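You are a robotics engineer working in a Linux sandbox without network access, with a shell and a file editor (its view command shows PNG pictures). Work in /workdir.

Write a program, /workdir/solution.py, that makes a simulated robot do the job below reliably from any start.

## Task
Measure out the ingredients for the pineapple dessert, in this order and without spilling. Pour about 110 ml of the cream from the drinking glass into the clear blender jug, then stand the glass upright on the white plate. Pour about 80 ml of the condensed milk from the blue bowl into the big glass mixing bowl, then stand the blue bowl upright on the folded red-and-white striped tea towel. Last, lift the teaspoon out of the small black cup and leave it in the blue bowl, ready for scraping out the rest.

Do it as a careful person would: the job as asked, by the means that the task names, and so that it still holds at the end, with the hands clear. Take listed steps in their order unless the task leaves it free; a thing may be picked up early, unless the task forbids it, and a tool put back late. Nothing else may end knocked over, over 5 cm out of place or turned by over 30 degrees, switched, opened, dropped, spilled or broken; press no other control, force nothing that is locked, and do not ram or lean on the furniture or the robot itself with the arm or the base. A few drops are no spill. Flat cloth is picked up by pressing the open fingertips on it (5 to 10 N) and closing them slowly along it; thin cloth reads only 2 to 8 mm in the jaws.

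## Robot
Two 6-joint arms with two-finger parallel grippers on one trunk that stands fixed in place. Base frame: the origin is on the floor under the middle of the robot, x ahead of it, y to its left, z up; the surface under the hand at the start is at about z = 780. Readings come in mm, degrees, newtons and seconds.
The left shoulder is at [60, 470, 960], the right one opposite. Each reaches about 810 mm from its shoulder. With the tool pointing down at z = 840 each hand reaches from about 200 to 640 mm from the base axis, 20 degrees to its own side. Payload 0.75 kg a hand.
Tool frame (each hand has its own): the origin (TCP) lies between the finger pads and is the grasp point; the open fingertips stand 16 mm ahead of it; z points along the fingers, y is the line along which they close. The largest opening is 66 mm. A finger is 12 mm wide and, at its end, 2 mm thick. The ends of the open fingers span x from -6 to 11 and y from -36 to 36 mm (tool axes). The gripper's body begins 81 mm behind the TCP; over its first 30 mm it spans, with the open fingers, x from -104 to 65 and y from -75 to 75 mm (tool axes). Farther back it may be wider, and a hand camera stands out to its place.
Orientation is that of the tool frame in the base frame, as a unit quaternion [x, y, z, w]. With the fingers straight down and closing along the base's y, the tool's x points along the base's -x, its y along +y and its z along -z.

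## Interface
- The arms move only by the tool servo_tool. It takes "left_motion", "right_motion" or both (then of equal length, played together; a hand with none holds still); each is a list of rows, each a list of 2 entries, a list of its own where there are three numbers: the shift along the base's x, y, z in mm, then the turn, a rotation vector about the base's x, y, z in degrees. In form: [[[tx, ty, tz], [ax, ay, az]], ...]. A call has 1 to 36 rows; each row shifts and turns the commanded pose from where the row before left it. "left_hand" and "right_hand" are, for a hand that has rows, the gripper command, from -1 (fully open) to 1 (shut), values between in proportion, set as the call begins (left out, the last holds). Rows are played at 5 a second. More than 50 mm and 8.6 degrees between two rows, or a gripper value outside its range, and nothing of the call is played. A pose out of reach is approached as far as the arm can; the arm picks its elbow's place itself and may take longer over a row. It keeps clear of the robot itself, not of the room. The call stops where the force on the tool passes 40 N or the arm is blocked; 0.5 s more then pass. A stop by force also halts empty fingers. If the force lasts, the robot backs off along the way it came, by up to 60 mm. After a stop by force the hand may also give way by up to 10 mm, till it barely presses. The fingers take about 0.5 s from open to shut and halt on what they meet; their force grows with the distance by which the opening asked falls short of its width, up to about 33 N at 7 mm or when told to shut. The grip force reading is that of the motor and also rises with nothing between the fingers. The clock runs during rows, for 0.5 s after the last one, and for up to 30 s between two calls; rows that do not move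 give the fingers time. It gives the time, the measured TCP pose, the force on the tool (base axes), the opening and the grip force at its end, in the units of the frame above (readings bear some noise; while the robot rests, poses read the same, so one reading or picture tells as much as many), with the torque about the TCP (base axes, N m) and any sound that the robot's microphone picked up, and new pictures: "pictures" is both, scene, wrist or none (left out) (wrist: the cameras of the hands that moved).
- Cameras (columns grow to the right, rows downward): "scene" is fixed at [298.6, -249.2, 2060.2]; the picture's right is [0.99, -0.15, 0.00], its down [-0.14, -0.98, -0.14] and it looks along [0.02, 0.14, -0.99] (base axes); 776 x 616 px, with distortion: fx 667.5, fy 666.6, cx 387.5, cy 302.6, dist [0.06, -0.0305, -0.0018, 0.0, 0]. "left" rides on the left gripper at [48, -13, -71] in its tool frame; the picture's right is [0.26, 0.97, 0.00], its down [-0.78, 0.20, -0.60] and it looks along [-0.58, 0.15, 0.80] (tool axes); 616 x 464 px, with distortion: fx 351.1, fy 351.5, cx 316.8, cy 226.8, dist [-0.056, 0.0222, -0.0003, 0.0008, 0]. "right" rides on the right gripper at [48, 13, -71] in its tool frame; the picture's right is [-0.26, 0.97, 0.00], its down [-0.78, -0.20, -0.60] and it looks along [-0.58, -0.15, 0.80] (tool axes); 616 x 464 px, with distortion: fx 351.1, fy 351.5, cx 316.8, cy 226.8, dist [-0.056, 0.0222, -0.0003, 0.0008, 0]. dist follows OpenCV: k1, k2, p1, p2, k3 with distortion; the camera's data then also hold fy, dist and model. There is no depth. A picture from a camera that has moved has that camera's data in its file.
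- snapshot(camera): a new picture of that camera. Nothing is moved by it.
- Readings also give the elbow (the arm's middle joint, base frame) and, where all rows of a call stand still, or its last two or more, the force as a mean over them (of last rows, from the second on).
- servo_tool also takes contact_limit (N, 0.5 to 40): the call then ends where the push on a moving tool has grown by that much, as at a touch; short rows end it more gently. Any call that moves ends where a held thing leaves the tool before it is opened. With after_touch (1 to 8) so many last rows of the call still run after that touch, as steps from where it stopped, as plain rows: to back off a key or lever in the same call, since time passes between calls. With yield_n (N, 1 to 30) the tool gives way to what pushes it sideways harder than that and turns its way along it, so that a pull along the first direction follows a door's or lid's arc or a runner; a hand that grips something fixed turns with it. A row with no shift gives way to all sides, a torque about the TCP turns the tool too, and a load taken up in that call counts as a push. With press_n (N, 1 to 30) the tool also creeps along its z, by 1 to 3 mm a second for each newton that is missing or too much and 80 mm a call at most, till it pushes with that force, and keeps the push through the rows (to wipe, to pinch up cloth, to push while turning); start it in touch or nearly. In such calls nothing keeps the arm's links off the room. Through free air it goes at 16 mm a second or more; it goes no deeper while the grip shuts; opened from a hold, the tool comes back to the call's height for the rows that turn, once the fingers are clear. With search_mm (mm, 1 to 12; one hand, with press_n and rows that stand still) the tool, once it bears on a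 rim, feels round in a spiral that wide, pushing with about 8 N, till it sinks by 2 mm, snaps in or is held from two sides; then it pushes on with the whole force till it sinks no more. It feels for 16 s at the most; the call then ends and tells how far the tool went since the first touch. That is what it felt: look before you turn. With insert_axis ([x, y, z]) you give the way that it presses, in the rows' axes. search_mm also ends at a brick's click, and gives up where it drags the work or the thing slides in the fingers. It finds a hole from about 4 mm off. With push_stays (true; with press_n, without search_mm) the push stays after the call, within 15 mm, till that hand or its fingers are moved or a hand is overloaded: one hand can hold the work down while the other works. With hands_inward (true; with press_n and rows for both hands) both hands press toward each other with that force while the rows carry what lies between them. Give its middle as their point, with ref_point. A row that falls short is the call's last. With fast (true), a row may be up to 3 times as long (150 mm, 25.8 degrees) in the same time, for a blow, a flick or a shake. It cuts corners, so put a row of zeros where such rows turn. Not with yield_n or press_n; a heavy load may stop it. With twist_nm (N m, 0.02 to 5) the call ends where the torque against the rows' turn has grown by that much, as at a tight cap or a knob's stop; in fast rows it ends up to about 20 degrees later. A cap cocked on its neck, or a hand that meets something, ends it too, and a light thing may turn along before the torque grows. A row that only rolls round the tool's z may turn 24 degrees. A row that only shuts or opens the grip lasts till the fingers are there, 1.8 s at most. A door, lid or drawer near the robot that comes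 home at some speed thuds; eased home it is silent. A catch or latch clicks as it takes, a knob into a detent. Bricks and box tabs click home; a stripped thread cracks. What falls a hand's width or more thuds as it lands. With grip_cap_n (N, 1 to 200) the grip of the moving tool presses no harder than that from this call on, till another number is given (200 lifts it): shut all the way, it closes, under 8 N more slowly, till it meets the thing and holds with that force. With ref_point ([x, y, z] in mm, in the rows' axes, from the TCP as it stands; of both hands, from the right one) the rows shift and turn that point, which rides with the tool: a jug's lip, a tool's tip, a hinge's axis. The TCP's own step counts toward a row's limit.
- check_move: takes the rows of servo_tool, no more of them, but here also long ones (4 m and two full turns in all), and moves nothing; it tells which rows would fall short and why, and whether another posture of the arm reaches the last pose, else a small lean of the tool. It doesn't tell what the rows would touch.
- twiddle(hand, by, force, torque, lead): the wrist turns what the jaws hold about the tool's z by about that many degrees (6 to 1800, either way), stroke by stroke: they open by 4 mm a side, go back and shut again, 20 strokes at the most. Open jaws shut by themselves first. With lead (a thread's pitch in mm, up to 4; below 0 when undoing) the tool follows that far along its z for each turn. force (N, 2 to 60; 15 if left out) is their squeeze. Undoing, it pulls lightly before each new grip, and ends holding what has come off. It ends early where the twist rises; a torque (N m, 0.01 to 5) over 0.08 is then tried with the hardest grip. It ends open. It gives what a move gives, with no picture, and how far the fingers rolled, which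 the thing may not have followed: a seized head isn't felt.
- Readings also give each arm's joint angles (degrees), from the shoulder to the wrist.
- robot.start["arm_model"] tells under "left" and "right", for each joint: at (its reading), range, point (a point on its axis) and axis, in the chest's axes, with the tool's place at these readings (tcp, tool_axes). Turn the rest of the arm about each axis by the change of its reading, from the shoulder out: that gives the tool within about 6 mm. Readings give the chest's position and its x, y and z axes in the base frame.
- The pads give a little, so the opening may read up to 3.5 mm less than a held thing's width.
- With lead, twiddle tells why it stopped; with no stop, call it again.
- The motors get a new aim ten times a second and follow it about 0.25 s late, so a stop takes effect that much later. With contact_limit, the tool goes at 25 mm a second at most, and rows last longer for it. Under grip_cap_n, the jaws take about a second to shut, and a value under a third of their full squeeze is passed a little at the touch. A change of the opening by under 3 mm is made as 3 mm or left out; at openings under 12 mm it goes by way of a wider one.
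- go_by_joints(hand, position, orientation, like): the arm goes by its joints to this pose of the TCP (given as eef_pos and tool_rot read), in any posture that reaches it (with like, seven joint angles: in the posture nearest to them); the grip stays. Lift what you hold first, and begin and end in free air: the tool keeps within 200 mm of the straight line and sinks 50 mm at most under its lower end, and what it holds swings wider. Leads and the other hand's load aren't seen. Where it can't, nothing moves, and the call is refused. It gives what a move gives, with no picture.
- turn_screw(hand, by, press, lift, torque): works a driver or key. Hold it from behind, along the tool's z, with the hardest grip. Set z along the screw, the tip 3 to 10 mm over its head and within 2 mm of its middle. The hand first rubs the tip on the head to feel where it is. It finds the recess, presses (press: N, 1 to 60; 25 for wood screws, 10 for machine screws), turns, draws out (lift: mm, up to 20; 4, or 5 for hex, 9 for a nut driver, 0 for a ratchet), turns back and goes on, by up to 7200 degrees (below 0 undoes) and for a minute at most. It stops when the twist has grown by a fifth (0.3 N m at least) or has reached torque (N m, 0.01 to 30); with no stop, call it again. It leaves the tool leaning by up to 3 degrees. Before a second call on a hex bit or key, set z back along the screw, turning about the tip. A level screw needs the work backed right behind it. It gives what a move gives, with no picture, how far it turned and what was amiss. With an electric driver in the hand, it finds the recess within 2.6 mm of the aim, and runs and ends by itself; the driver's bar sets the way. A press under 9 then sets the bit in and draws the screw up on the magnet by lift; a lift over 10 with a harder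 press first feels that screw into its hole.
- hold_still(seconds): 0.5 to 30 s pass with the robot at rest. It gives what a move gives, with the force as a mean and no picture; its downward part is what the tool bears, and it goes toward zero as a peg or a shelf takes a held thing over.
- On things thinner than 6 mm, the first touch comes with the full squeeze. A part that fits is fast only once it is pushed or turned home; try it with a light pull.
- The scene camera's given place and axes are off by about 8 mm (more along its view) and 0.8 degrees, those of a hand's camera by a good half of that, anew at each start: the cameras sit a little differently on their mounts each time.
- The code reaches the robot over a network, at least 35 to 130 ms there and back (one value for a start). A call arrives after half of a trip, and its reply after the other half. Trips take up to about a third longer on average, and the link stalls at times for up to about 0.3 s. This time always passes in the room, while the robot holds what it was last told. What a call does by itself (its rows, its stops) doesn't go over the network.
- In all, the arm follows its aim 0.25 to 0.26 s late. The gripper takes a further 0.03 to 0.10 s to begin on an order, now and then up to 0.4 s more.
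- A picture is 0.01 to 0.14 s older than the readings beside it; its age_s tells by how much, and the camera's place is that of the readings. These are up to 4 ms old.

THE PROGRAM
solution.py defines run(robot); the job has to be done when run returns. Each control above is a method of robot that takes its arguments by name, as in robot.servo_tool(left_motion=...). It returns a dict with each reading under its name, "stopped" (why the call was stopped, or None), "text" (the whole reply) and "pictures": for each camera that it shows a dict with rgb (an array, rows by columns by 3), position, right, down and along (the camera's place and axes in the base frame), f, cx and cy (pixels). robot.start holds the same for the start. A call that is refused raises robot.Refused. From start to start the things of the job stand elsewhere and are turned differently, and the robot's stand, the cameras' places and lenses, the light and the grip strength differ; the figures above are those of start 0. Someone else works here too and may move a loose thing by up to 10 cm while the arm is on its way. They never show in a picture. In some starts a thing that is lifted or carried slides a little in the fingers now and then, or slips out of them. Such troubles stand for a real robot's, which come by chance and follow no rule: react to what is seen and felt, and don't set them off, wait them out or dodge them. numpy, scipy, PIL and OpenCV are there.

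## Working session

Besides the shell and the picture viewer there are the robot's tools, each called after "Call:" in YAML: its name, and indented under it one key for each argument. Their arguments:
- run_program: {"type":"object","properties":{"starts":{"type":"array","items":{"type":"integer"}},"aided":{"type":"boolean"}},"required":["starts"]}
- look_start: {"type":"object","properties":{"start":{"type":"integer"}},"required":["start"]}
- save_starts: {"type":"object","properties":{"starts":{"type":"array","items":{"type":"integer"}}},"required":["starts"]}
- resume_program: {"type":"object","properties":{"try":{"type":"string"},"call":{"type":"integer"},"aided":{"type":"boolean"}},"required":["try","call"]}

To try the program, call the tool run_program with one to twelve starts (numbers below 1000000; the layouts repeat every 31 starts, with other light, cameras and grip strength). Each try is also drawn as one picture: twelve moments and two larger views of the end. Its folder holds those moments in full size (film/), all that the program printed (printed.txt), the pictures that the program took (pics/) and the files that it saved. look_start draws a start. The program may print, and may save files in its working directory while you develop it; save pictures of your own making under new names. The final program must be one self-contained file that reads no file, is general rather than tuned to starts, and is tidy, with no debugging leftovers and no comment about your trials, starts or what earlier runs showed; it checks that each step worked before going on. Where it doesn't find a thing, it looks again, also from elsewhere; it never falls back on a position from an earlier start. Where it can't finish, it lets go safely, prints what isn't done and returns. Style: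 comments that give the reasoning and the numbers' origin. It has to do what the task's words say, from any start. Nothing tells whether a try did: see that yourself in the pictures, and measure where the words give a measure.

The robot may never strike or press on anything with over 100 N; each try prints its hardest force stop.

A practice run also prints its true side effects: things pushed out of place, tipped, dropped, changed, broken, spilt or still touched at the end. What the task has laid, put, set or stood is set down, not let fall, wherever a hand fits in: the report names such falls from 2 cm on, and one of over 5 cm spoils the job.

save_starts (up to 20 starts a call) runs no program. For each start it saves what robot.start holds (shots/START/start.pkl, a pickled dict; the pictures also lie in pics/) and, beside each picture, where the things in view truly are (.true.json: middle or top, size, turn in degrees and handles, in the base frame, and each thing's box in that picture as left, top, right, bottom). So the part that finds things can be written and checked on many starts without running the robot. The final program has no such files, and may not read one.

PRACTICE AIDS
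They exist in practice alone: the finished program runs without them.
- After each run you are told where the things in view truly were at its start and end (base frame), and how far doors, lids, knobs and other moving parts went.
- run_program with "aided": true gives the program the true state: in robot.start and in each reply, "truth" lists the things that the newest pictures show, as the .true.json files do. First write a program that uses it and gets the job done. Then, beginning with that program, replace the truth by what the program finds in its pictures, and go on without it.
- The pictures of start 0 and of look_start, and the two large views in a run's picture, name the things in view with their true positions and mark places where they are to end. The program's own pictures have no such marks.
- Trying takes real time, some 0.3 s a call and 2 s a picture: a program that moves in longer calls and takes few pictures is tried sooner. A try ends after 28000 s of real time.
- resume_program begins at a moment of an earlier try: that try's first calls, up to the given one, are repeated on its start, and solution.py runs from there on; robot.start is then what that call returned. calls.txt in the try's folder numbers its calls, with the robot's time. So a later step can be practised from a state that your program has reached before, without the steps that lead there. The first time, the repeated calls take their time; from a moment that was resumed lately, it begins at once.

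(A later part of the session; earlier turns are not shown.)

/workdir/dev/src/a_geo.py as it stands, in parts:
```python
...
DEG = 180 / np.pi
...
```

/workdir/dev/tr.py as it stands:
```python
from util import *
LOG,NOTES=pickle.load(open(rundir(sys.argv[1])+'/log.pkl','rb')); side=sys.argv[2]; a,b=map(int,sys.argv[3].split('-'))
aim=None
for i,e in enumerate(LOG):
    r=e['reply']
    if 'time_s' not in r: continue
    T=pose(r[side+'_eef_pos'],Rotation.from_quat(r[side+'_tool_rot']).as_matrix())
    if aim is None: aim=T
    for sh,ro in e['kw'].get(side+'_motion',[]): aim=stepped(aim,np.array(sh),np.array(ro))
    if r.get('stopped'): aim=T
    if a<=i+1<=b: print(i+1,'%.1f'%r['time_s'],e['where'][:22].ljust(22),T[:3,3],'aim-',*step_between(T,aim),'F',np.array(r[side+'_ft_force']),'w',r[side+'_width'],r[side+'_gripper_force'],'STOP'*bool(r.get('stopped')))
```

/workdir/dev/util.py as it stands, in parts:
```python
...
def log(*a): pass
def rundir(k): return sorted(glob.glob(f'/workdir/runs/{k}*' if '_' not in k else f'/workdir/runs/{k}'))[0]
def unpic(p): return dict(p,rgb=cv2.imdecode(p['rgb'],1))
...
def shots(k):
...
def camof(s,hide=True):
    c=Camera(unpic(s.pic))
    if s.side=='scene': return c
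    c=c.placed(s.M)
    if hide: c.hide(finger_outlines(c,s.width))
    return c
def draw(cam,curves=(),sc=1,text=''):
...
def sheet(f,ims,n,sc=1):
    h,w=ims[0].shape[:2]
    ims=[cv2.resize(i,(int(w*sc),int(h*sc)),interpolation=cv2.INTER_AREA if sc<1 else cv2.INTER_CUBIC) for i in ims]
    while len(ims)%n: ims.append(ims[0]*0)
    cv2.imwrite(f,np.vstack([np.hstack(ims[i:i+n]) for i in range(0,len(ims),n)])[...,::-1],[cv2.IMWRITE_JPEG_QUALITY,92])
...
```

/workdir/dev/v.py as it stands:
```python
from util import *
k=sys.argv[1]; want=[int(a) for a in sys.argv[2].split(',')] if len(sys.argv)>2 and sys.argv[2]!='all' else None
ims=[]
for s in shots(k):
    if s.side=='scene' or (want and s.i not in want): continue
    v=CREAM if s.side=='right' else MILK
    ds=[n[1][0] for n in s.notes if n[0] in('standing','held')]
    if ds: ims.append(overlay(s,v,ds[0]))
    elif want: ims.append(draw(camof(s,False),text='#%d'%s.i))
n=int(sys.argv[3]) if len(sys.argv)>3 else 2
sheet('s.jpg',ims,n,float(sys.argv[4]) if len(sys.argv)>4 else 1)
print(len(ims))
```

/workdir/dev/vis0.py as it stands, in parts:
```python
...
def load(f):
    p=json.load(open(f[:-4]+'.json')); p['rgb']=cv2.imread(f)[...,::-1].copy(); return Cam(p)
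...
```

View /workdir/dev/s.jpg

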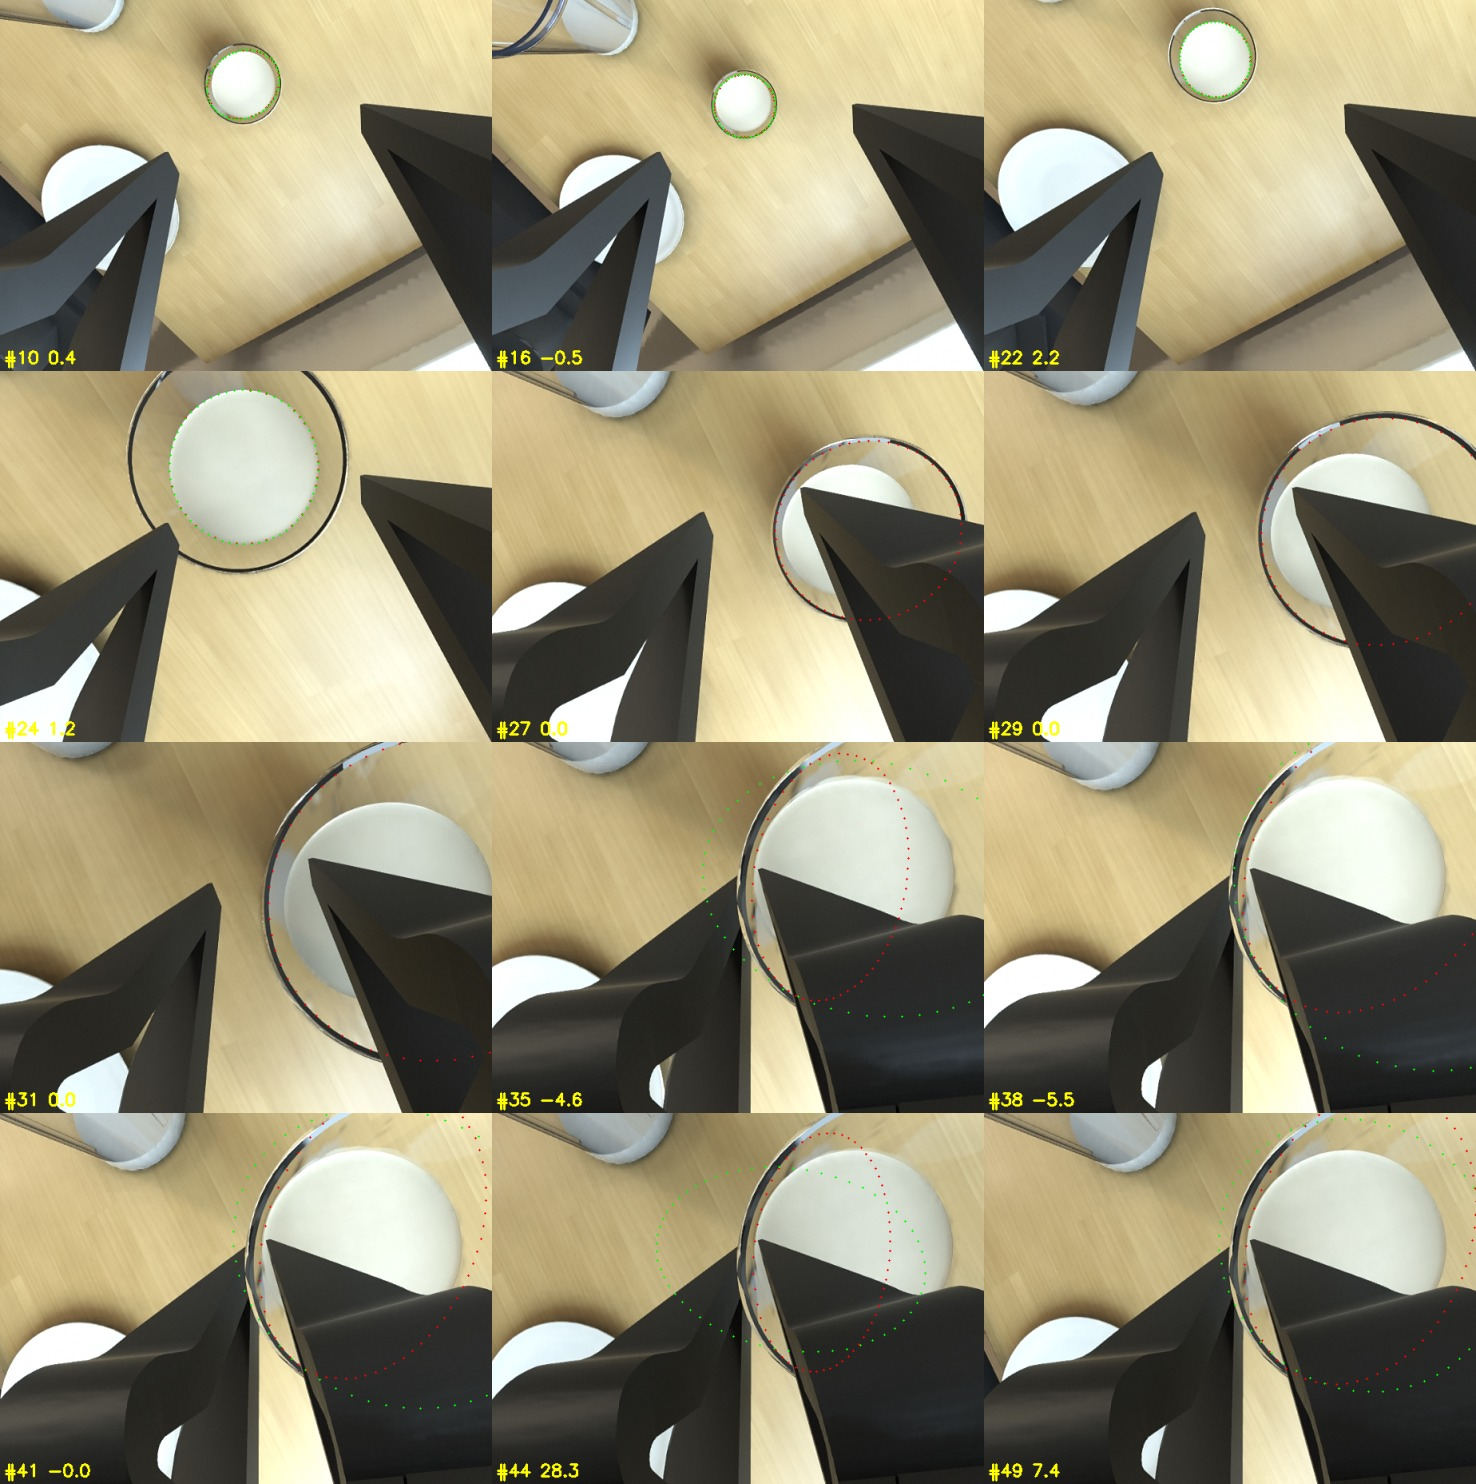

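```bash
cd /workdir/dev; cat > ids.sh <<'E'
#!/bin/bash
# ids.sh RUN from to -> ids of sightings
grep -E "^#[0-9]+ (standing|held|spoon)" ../runs/$1/printed.txt | sed 's/#\([0-9]*\).*/\1/' | awk -v a=$2 -v b=$3 '$1>=a&&$1<=b' | paste -sd,
E
chmod +x ids.sh; grep -E "standing|held" ../runs/017_start1/printed.txt | cut -c1-140; python3 v.py 017_start1 $(./ids.sh 017_start1 0 46) 3 0.8
```

```text
#9 standing p [-39.7 -21.6 191.6] ax [ 35.7  -0.3 -44.8] lev 0.25 up [ 35.7  -0.3 -44.8] share 0.72 0.20 331.91
#15 standing p [-75.9 -29.1 224.8] ax [ 13.    7.2 -55.3] lev 38.27 up [ 13.    7.2 -55.3] share 0.82 0.64 171.04
#18 standing p [-19.   -5.9 117.3] ax [ 23.    5.2 -52.2] lev 41.30 up [ 23.    5.2 -52.2] share 0.87 1.00 158.97
#21 standing p [-27.1  38.8  24.2] ax [ 32.2   2.7 -47.3] lev 0.00 up [ 32.2   2.7 -47.3] share 0.47 0.00 333.01
#23 standing p [-10.9  38.4  17.5] ax [ 33.7   0.3 -46.3] lev 0.00 up [ 33.7   0.3 -46.3] share 0.65 0.00 333.01
#25 standing p [ 5.7 38.5 -7. ] ax [ 34.   -0.1 -46.1] lev 0.00 up [ 34.   -0.1 -46.1] share 0.42 0.00 333.01
#29 held p [ 4.1 36.  -4.7] ax [ 30.3   3.8 -48.5] lev 40.57 up [ 32.9   2.  -46.9] share 0.33 0.35 161.89 22.07
#35 held p [ 2.1 36.   7.7] ax [ 25.5 -10.6 -50.2] lev 38.98 up [ 28.   31.6 -38.7] share 0.27 0.38 168.22 1.54
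#38 held p [ 0.6 36.3  7.7] ax [ 11.4  -4.1 -56. ] lev 76.49 up [ 27.7 -12.6 -48.5] share 0.20 0.07 26.47 5.60
#43 held p [ 0.1 36.3  9.9] ax [ 11.1 -11.  -55.1] lev 74.12 up [ 25.1  -9.8 -50.6] share 0.23 0.11 34.97 -1.05
#46 held p [ 4.4 36.7  1.5] ax [ 30.8  -2.2 -48.3] lev 70.34 up [ 28.9 -11.3 -48.2] share 0.20 0.05 48.60 13.17
Not done: pouring the cream into the jug and standing the glass on the plate.
Not done: pouring the condensed milk into the mixing bowl and standing the blue bowl on the towel.
11
```

View /workdir/dev/s.jpg

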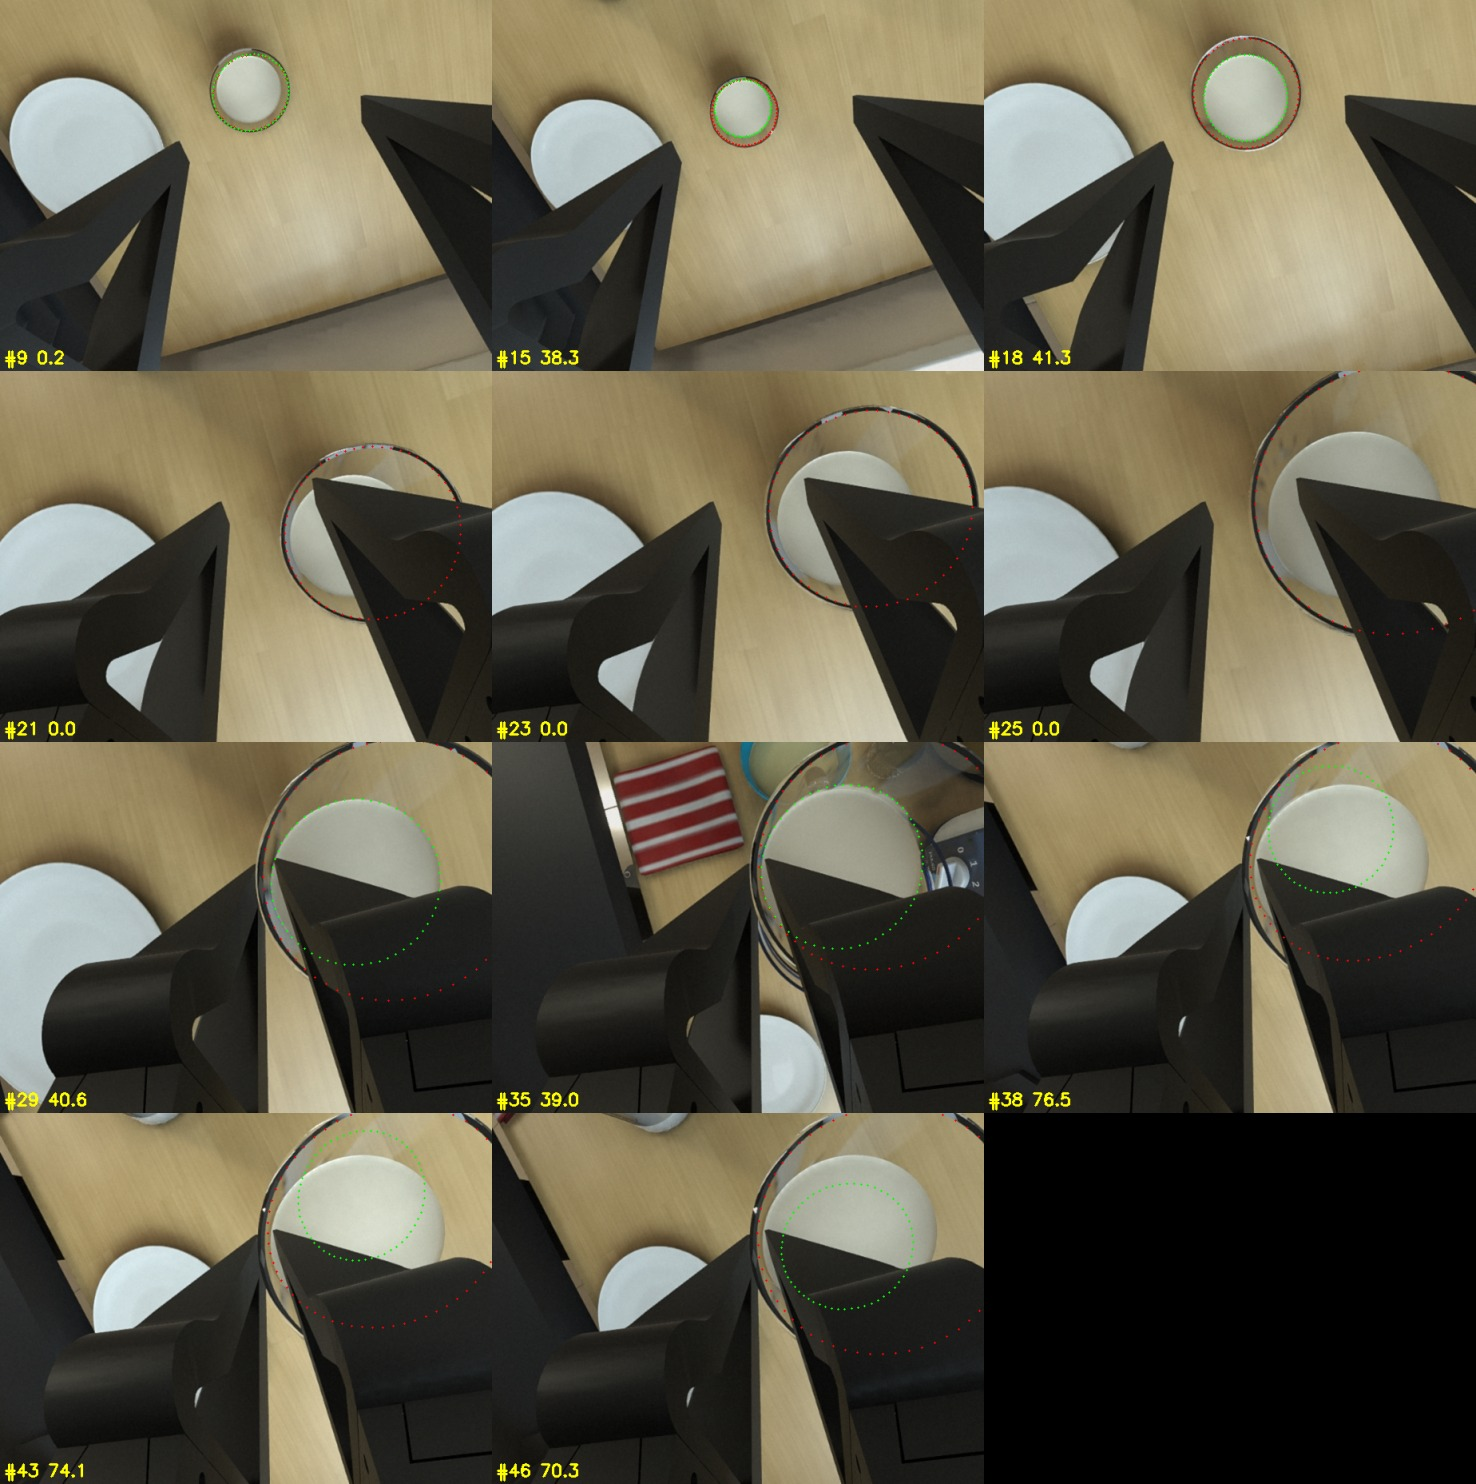

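```bash
cd /workdir/dev; grep -E "standing|held|Trying|miss|STOP" ../runs/017_start12/printed.txt | cut -c1-140 | head -48; python3 v.py 017_start12 $(./ids.sh 017_start12 0 175 | cut -d, -f1-30) 5 0.5
```

```text
#9 standing p [-53.7 -31.1 243.4] ax [ 18.5   6.5 -53.8] lev -46.39 up [ 18.5   6.5 -53.8] share 1.00 0.78 539.90
#12 standing p [-2.8 -2.6 75. ] ax [ 39.9   2.5 -41. ] lev 3.34 up [ 39.9   2.5 -41. ] share 0.46 0.15 318.16
#18 standing p [-63.1 -39.9 234.4] ax [ 14.7   5.6 -55.1] lev 1.88 up [ 14.7   5.6 -55.1] share 1.00 0.72 324.64
#21 standing p [-18.  -12.8 124.5] ax [  6.   -2.2 -56.9] lev 1.95 up [  6.   -2.2 -56.9] share 0.52 0.42 324.33
#23 standing p [-18.2  -8.2 124.6] ax [ 36.2  11.6 -42.8] lev 29.98 up [ 36.2  11.6 -42.8] share 0.93 0.57 204.64
#26 standing p [-34.6  -6.3 130.1] ax [ 20.4   6.3 -53.2] lev 29.68 up [ 20.4   6.3 -53.2] share 0.91 1.00 205.87
#32 standing p [-64.5 -10.9 241.7] ax [ 19.1   4.4 -53.9] lev 2.40 up [ 19.1   4.4 -53.9] share 1.00 1.00 322.34
#35 standing p [-13.7  -4.5  89.4] ax [ 23.2   6.4 -52. ] lev 1.30 up [ 23.2   6.4 -52. ] share 0.72 0.79 327.20
#39 standing p [-27.6  37.5  37.7] ax [ 30.8   7.2 -47.8] lev 0.00 up [ 30.8   7.2 -47.8] share 0.38 0.00 333.01
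#39 miss 55 1.80 [ 499.5 -309.7  873.8]
#42 standing p [-10.2  37.3  15.3] ax [ 35.9   5.6 -44.3] lev 0.00 up [ 35.9   5.6 -44.3] share 0.40 0.00 333.01
#42 miss 30 1.61 [ 499.2 -310.1  874.4]
#44 standing p [ 1.2 35.2 -6.9] ax [ 29.9  -0.1 -48.9] lev 0.00 up [ 29.9  -0.1 -48.9] share 0.50 0.00 333.01
#44 miss 0 5.11 [ 498.4 -313.6  871.3]
#47 standing p [ 7.  37.1 -9.7] ax [ 30.3  -0.4 -48.6] lev 0.00 up [ 30.3  -0.4 -48.6] share 0.37 0.00 333.01
#47 miss 0 1.93 [ 498.5 -313.7  871.7]
#51 held p [ 2.7 36.  -6.8] ax [ 24.5   9.9 -50.9] lev -7.30 up [ 33.1  -1.5 -46.7] share 0.15 0.14 365.59 27.63
#54 held p [  2.  39. -15.] ax [ 14.4   6.4 -55.1] lev -0.37 up [ 33.1   2.1 -46.7] share 0.09 0.06 334.64 34.70
#57 held p [  5.3  35.5 -10.4] ax [ 29.8  -3.3 -48.8] lev -1.02 up [ 29.2  -0.6 -49.3] share 0.21 0.21 337.55 23.14
Trying again: cannot see how the drinking glass hangs.
#59 held p [ 3.7 35.9 -8.9] ax [ 25.6   2.8 -51.2] lev 30.16 up [ 30.5  -0.5 -48.5] share 0.20 0.51 203.89 25.57
#83 standing p [-60.8 -10.7 245.3] ax [ 18.8   4.6 -53.9] lev 2.36 up [ 18.8   4.6 -53.9] share 1.00 1.00 322.49
#85 standing p [-22.9  -3.6  63. ] ax [  0.3   9.2 -56.5] lev 23.89 up [  0.3   9.2 -56.5] share 0.41 0.30 229.84
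#91 standing p [-69.4 -30.8 237.6] ax [ 16.    5.8 -54.7] lev 2.23 up [ 16.    5.8 -54.7] share 1.00 1.00 323.06
#94 standing p [-25.3  -8.2 123.7] ax [ 22.5   8.1 -52.1] lev 1.52 up [ 22.5   8.1 -52.1] share 0.92 0.93 326.21
#98 standing p [-24.7  31.7  32.1] ax [ 32.7  -2.5 -47. ] lev 0.00 up [ 32.7  -2.5 -47. ] share 0.49 0.00 333.01
#98 miss 55 7.15 [ 502.9 -315.4  839.7]
#100 standing p [  5.1  33.6 -12.8] ax [ 30.5  -2.3 -48.5] lev 0.00 up [ 30.5  -2.3 -48.5] share 0.41 0.00 333.01
#100 miss 30 33.73 [ 499.4 -318.3  873.6]
Trying again: the drinking glass is no longer where it was.
#108 standing p [-61.    5.6 244.9] ax [ 19.7   3.  -53.7] lev 2.26 up [ 19.7   3.  -53.7] share 1.00 1.00 322.93
#110 standing p [-22.3  -9.6  60.4] ax [ 11.1   7.5 -55.7] lev 25.36 up [ 11.1   7.5 -55.7] share 0.36 0.49 223.71
#116 standing p [-61.6 -18.1 205.1] ax [  5.7  23.3 -52. ] lev 0.52 up [  5.7  23.3 -52. ] share 0.62 0.32 330.71
#122 standing p [  0.7 -20.4 177.9] ax [ 12.3  -8.1 -55.4] lev 0.91 up [ 12.3  -8.1 -55.4] share 0.53 0.38 328.93
#125 standing p [ 7.  24.2 62.1] ax [ 22.6  16.5 -50. ] lev 30.47 up [ 22.6  16.5 -50. ] share 0.67 0.47 202.63
#128 standing p [-9.9 -0.9 69.5] ax [ 20.1   6.4 -53.3] lev 30.41 up [ 20.1   6.4 -53.3] share 0.89 0.78 202.88
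#136 standing p [-20.9  37.4  33.7] ax [ 36.9   7.1 -43.3] lev 0.00 up [ 36.9   7.1 -43.3] share 0.42 0.00 333.01
#136 miss 55 5.99 [ 500.7 -315.7  876.2]
#139 standing p [-14.2  36.3  18.8] ax [ 33.1  -0.4 -46.8] lev 0.00 up [ 33.1  -0.4 -46.8] share 0.65 0.00 333.01
#139 miss 30 3.76 [ 499.9 -316.4  871.7]
#141 standing p [ 5.  37.3 -7.8] ax [ 32.9  -0.1 -46.9] lev 0.00 up [ 32.9  -0.1 -46.9] share 0.37 0.00 333.01
#141 miss 0 0.86 [ 499.5 -315.9  871.8]
#145 held p [ 3.2 35.9 -5.7] ax [ 28.9   2.9 -49.4] lev 29.52 up [ 33.3  -0.4 -46.7] share 0.25 0.48 206.52 22.14
#152 held p [ 3.3 36.  -5.8] ax [ 29.4   2.8 -49.1] lev 29.68 up [ 28.4   4.7 -49.6] share 0.27 0.52 205.88 22.17
#170 standing p [-63.9  -5.9 198.3] ax [  2.2   7.2 -56.8] lev -4.58 up [  2.2   7.2 -56.8] share 0.77 0.48 353.44
#173 standing p [-16.5   0.7  87.5] ax [ 27.6  11.1 -49. ] lev 22.16 up [ 27.6  11.1 -49. ] share 0.06 0.17 237.09
#178 standing p [-121.3  -33.2  242.5] ax [ -0.2  14.4 -55.5] lev 0.18 up [ -0.2  14.4 -55.5] share 0.68 0.36 332.22
#181 standing p [-27.1  -5.5 110.9] ax [  8.8  10.9 -55.6] lev 65.97 up [  8.8  10.9 -55.6] share 0.20 0.15 64.62
30
```

View /workdir/dev/s.jpg

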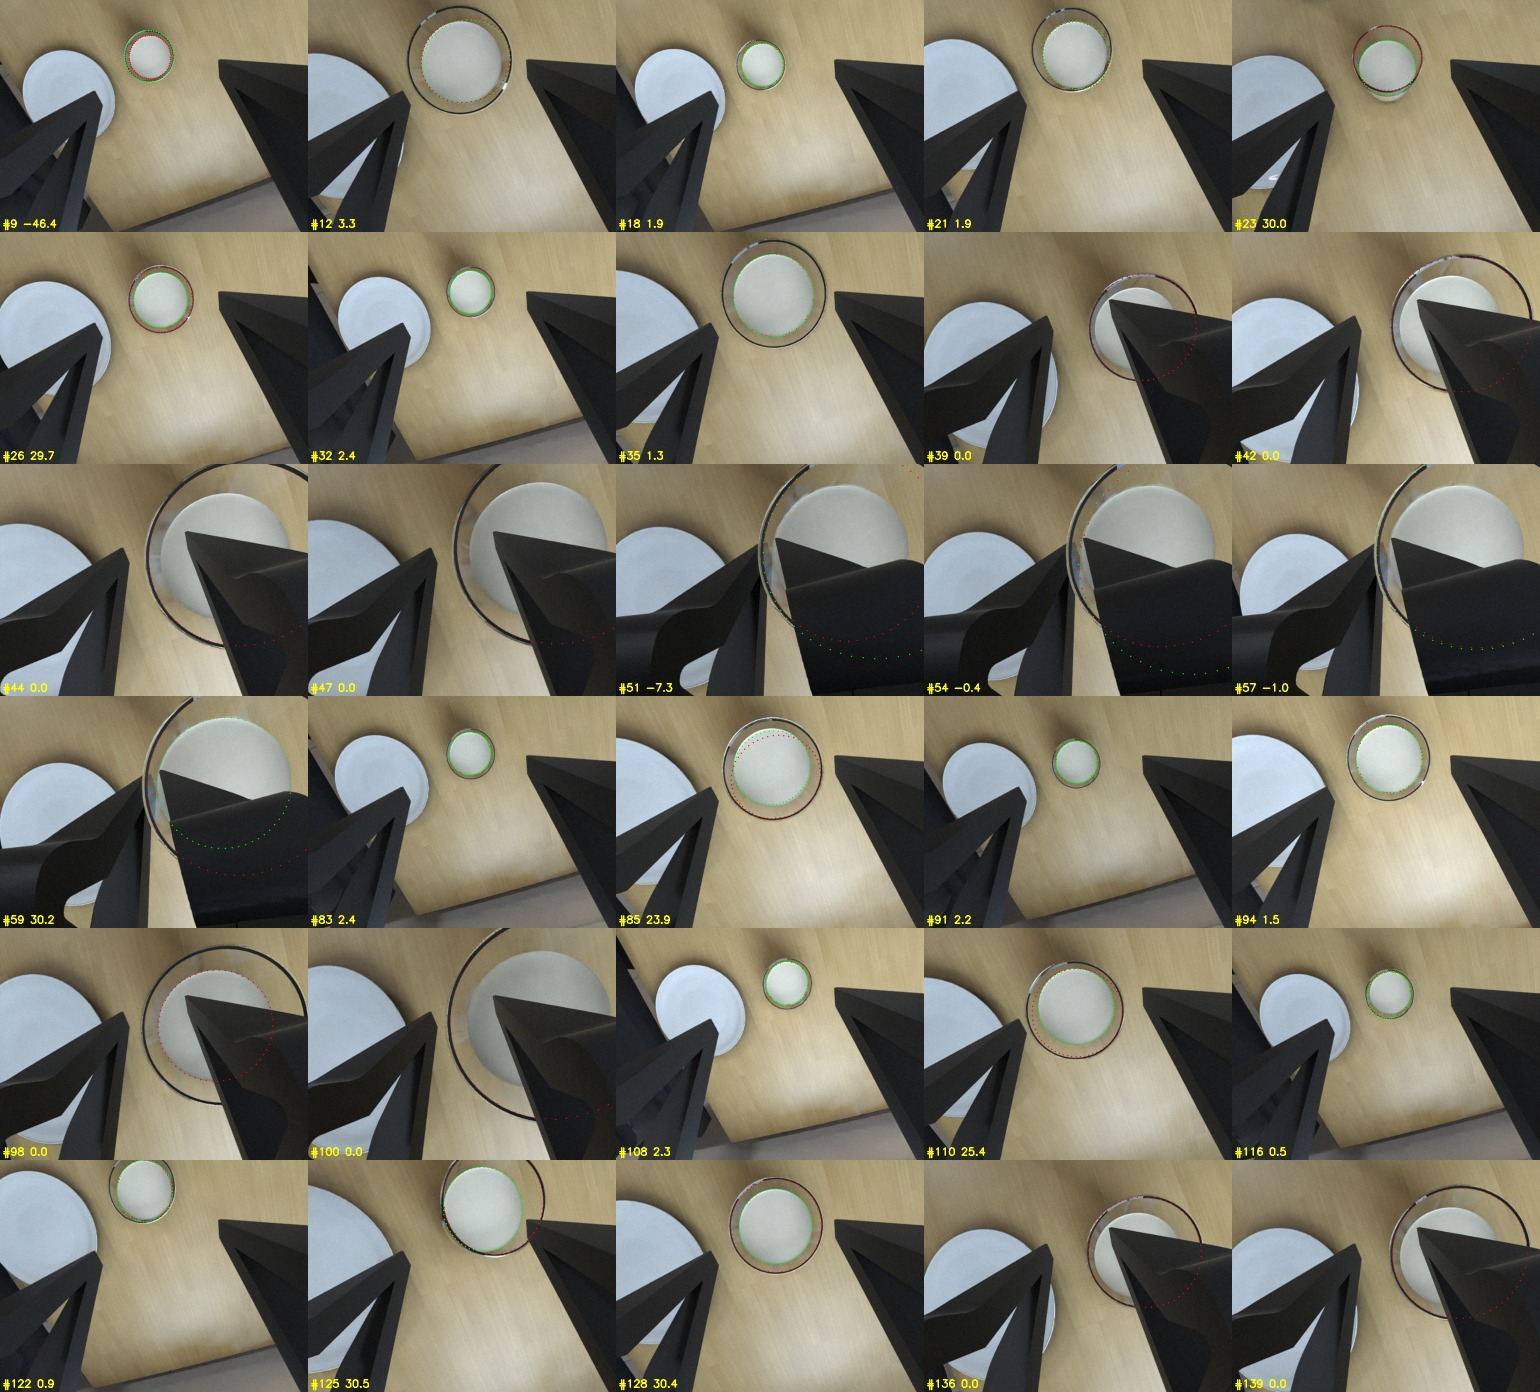

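```bash
cd /workdir/dev; cat > z2.py <<'E'
from util import *
ims=[]
for a in sys.argv[3:]:
    k,i=a.split(':'); s=[s for s in shots(k) if s.i==int(i)][0]
    x0,y0,x1,y1=map(int,sys.argv[1].split(','))
    im=unpic(s.pic)['rgb'][y0:y1,x0:x1].copy(); im=cv2.resize(im,None,fx=float(sys.argv[2]),fy=float(sys.argv[2]),interpolation=cv2.INTER_CUBIC)
    cv2.putText(im,a,(5,im.shape[0]-10),0,.6,(255,255,0),2); ims.append(im)
sheet('s.jpg',ims,min(3,len(ims)) if len(ims)!=4 else 2)
E
grep held ../runs/017_start3/printed.txt | head -5 | cut -c1-140;  python3 z2.py 290,0,616,330 1.6 017_start1:29 017_start1:35 017_start12:152 017_start3:44 017_start3:57 017_start3:$(./ids.sh 017_start3 58 70 | cut -d, -f1)
```

```text
#26 held p [ 5.6 34.  -9.7] ax [ 32.9  -1.1 -46.9] lev 38.74 up [ 31.8   0.9 -47.7] share 0.41 0.39 169.15 23.57
#32 held p [  6.6  35.  -10.4] ax [ 35.4   1.7 -45. ] lev 37.97 up [ 28.4   3.6 -49.6] share 0.42 0.43 172.25 25.86
#44 held p [ 5.7 34.  -9.6] ax [ 31.4  -1.9 -47.9] lev 53.03 up [ 36.    5.2 -44.2] share 0.41 0.43 113.25 23.37
#57 held p [ 6.4 34.4 -8.5] ax [ 28.1  -2.6 -49.9] lev 68.22 up [ 32.2   1.7 -47.4] share 0.35 0.50 56.35 22.92
#63 held p [ 6.  35.  -7.1] ax [ 25.9  -1.2 -51.1] lev 67.82 up [ 29.9  -2.  -48.8] share 0.33 0.50 57.82 22.60
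```

View /workdir/dev/s.jpg

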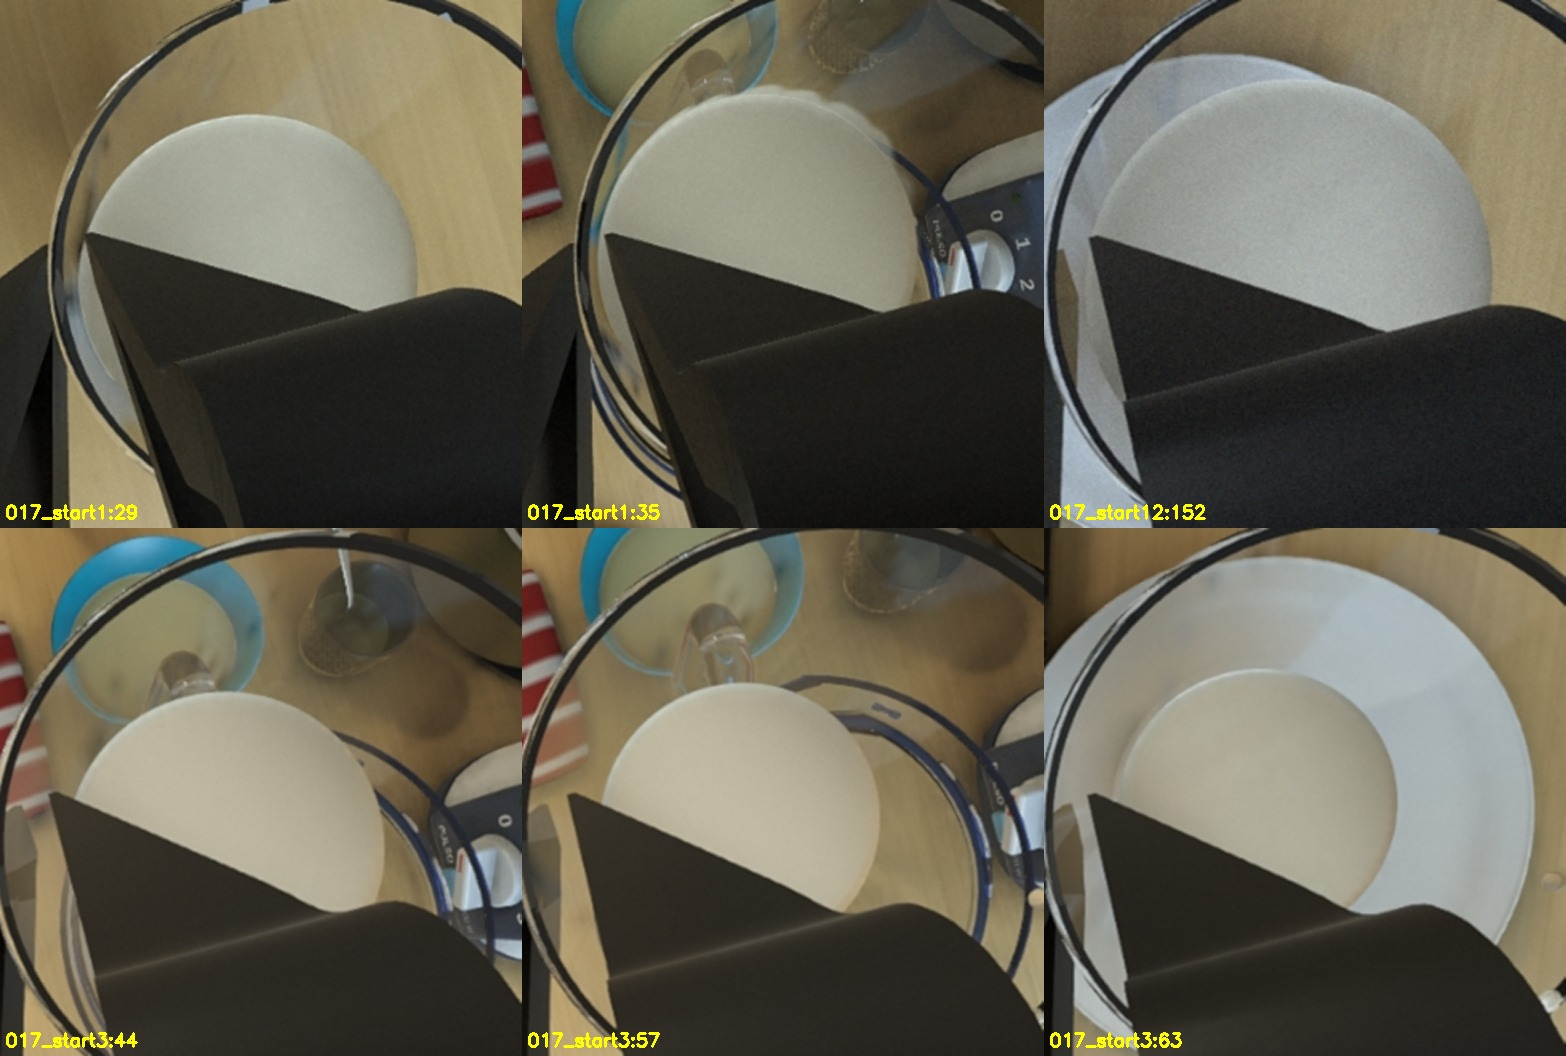

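```bash
cd /workdir/dev; cat > sv.py <<'E'
from util import *
k=sys.argv[1]; a,b=map(int,sys.argv[2].split('-')); ims=[]
LOG,NOTES=pickle.load(open(rundir(k)+'/log.pkl','rb'))
for s in shots(k):
    if s.side!='left' or not a<=s.i<=b: continue
    ims.append(draw(camof(s,False),text='#%d w%.0f'%(s.i,s.width)))
    t=s.truth.get('teaspoon'); print(s.i,s.where,s.T[:3,3],s.T[:3,2]*DEG,t and (t['centre'],t.get('turn')),[n[1] for n in s.notes if n[0]=='spoon'])
sheet('s.jpg',ims,int(sys.argv[3]),float(sys.argv[4]))
E
sed -n 286,340p ../runs/017_start0/printed.txt | grep -v "travel\|spot"; python3 sv.py 017_start0 384-440 4 0.62; python3 tr.py 017_start0 left 385-412
```

```text
#386 find 1.00 [579.4 135.9 877.6] [-10.9  43.8  35.3]
#386 best grip the teaspoon 17.78 
#386 grip [  2.6 -29.9   9.8]
#389 spoon 1.00 [575.4 123.2 868. ] [-8.8 44.4 35.2]
#391 spoon 1.00 [577.3 128.5 872.3] [-9.6 44.4 34.9]
#391 miss 55 5.99 [577.3 128.5 872.3]
#396 spoon 1.00 [578.6 128.6 873. ] [-9.9 44.6 34.6]
#396 miss 30 5.21 [578.6 128.6 873. ]
#399 spoon 1.00 [579.3 128.9 874.2] [-10.2  44.9  34.1]
#399 miss 0 1.49 [579.3 128.9 874.2]
Trying again: the fingers missed the teaspoon.
#410 find 1.00 [577.5 135.1 877.6] [-10.9  43.8  35.3]
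#410 best grip the teaspoon 17.55 
#410 grip [  2.6 -29.9   9.8]
#413 spoon 1.00 [574.4 122.3 866.4] [-6.7 44.7 35.3]
#415 spoon 1.00 [577.2 127.4 873.6] [-7.4 44.7 35.1]
#415 miss 55 10.22 [577.2 127.4 873.6]
#419 spoon 1.00 [577.6 127.9 874.4] [-7.6 45.1 34.5]
#419 miss 30 2.53 [577.6 127.9 874.4]
#421 spoon 1.00 [578.9 128.5 873.9] [-7.6 45.5 34. ]
#421 miss 0 2.34 [578.9 128.5 873.9]
Trying again: the fingers missed the teaspoon.
#432 find 1.00 [575.9 137.1 877.6] [-7.8 44.5 35.3]
#432 best grip the teaspoon 14.65 
#432 grip [  3.1 -34.9   9.7]
#435 spoon 1.00 [568.3 123.2 870.7] [-8.8 44.4 35.2]
#437 spoon 1.00 [571.2 126.9 871.7] [-10.1  44.3  34.9]
#437 miss 55 4.62 [571.2 126.9 871.7]
#440 spoon 1.00 [571.9 127.5 871.8] [-10.2  44.9  34.1]
#440 miss 30 2.17 [571.9 127.5 871.8]
#442 spoon 1.00 [573.  129.1 871.8] [-10.6  45.3  33.4]
#442 miss 0 2.59 [573.  129.1 871.8]
Trying again: the fingers missed the teaspoon.
389 look<sight<pick [563.6 167.8 957.7] [ 10.6 -32.  -46.4] ([592.0, 74.0, 834.0], None) [[np.float32(1.0), array([575.4, 123.2, 868. ]), array([-8.8, 44.4, 35.2])]]
391 look<sight<close_in<pick [568.8 131.8 908.6] [ 11.7 -20.8 -52.1] ([592.0, 74.0, 834.0], None) [[np.float32(1.0), array([577.3, 128.5, 872.3]), array([-9.6, 44.4, 34.9])]]
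396 look<sight<close_in<pick [571.8 129.8 883.4] [ 13.  -20.2 -52. ] ([592.0, 74.0, 834.0], None) [[np.float32(1.0), array([578.6, 128.6, 873. ]), array([-9.9, 44.6, 34.6])]]
399 look<sight<close_in<pick [582.4 118.5 860.9] [ 15.1 -20.9 -51.2] ([592.0, 74.0, 834.0], None) [[np.float32(1.0), array([579.3, 128.9, 874.2]), array([-10.2,  44.9,  34.1])]]
413 look<sight<pick [562.6 168.6 959.2] [ 10.5 -31.8 -46.5] ([589.0, 73.0, 834.0], None) [[np.float32(1.0), array([574.4, 122.3, 866.4]), array([-6.7, 44.7, 35.3])]]
415 look<sight<close_in<pick [569.2 130.1 903.8] [ 10.4 -21.5 -52.1] ([589.0, 73.0, 834.0], None) [[np.float32(1.0), array([577.2, 127.4, 873.6]), array([-7.4, 44.7, 35.1])]]
419 look<sight<close_in<pick [573.6 126.3 888.1] [ 11.5 -20.9 -52.1] ([589.0, 73.0, 834.0], None) [[np.float32(1.0), array([577.6, 127.9, 874.4]), array([-7.6, 45.1, 34.5])]]
421 look<sight<close_in<pick [579.4 116.5 862.7] [ 13.8 -22.1 -51. ] ([589.0, 73.0, 834.0], None) [[np.float32(1.0), array([578.9, 128.5, 873.9]), array([-7.6, 45.5, 34. ])]]
435 look<sight<pick [565.2 160.4 963.3] [  8.5 -28.5 -49. ] ([585.0, 71.0, 834.0], None) [[np.float32(1.0), array([568.3, 123.2, 870.7]), array([-8.8, 44.4, 35.2])]]
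437 look<sight<close_in<pick [558.5 128.  909.3] [ 11.9 -16.1 -53.7] ([585.0, 71.0, 834.0], None) [[np.float32(1.0), array([571.2, 126.9, 871.7]), array([-10.1,  44.3,  34.9])]]
440 look<sight<close_in<pick [568.1 124.3 886.4] [ 14.2 -16.  -53.1] ([585.0, 71.0, 834.0], None) [[np.float32(1.0), array([571.9, 127.5, 871.8]), array([-10.2,  44.9,  34.1])]]
387 925.3 play<travel<pick       [ 546.6  371.4 1025.5] aim- [ 4.4 -2.1  3. ] [-0.7 -1.2 -0.1] F [-14.9   2.4  -4.8] w 65.7 0.1 
388 929.6 play<travel<pick       [563.6 167.8 957.7] aim- [ 5.  -2.9  7.4] [-1.5 -1.2  0.2] F [-17.3   7.7  -0.7] w 65.7 0.1 
390 932.0 play<follow<reach<clos [568.8 131.8 908.6] aim- [ 3.6 -2.5  5. ] [-1.1 -1.2 -0.3] F [-23.6  14.8  -3. ] w 32.9 0.1 
392 933.3 play<follow<reach<clos [575.8 126.3 891.4] aim- [ 1.  -0.2  1. ] [-1.1 -0.7 -0.5] F [ 7.4 -2.8  7.1] w 32.9 0.2 
393 934.3 play<follow<reach<clos [571.1 127.5 882.5] aim- [3.2 0.9 6. ] [-1.1 -0.8 -0.1] F [10.8 -6.6  4.3] w 32.9 0.0 
394 935.2 play<follow<reach<clos [570.3 128.7 881.6] aim- [ 6.2  0.8 11.9] [-1.3 -1.3 -0. ] F [-9.7  5.2 -2. ] w 32.9 0.1 
395 936.2 play<follow<reach<clos [571.8 129.8 883.4] aim- [ 7.7 -0.4 15.9] [-1.8 -1.8 -0.1] F [-15.2   8.   -3.6] w 32.9 0.0 
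397 937.8 play<follow<reach<clos [582.4 119.7 871.5] aim- [ 6.7 -2.   5.5] [-1.4 -1.3 -0.4] F [-18.3  11.7   0.6] w 32.9 0.0 
398 938.7 play<follow<reach<clos [582.4 118.5 860.9] aim- [ 5.7 -2.5  5.6] [-1.5 -1.  -0.4] F [-18.6  12.    0.8] w 32.9 0.1 
400 940.9 play<shut_on<pick      [582.7 118.3 860.5] aim- [ 5.4 -2.3  6. ] [-1.6 -1.1 -0.3] F [-20.9  12.6   0.2] w 0.0 28.6 
401 943.5 play<release<withdraw  [582.6 119.2 860.5] aim- [ 5.5 -3.2  6. ] [-1.9 -1.  -0.2] F [-6.8  4.4 -0.7] w 20.1 0.2 
402 945.5 play<release<withdraw  [582.6 119.6 860.6] aim- [ 5.5 -3.6  5.9] [-2.1 -1.1 -0.2] F [-6.7  5.2 -1.7] w 32.9 0.0 
403 948.5 play<follow<reach<with [582.5 117.6 902.1] aim- [ 5.6 -1.6 34.4] [-2.5 -2.9 -0. ] F [-4.3  2.  -8.8] w 32.9 0.0 
404 950.3 play<follow<reach<with [583.4 118.9 931.4] aim- [ 4.8 -0.9 33.6] [-2.5 -3.2 -0.2] F [ 6.2 -3.5 -6.2] w 32.9 0.1 
405 958.8 play<travel<park<withd [ 484.3  530.6 1074.6] aim- [-3.7  2.  10.2] [-0.  -0.9 -0.3] F [18.8  3.2  6.4] w 66.0 0.0 
406 964.0 play<travel<park<withd [ 290.3  630.7 1115.3] aim- [-4.4 -2.5  2.1] [ 0.4 -0.3 -0.3] F [11.4  7.4  6.3] w 66.0 0.0 
407 965.4 play<travel<park       [ 290.   630.6 1115.1] aim- [-4.1 -2.4  2.3] [ 0.4 -0.3 -0.3] F [11.1  5.9  5.5] w 66.0 0.0 
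411 974.0 play<travel<pick       [ 545.4  370.  1024.1] aim- [ 4.5 -1.6  4.1] [-1.1 -1.3 -0.1] F [-18.    2.6  -4.9] w 66.0 0.1 
412 978.4 play<travel<pick       [562.6 168.6 959.2] aim- [ 4.1 -4.5  5.9] [-1.7 -1.4  0.2] F [-19.4   8.9  -2.3] w 66.0 0.1 
```

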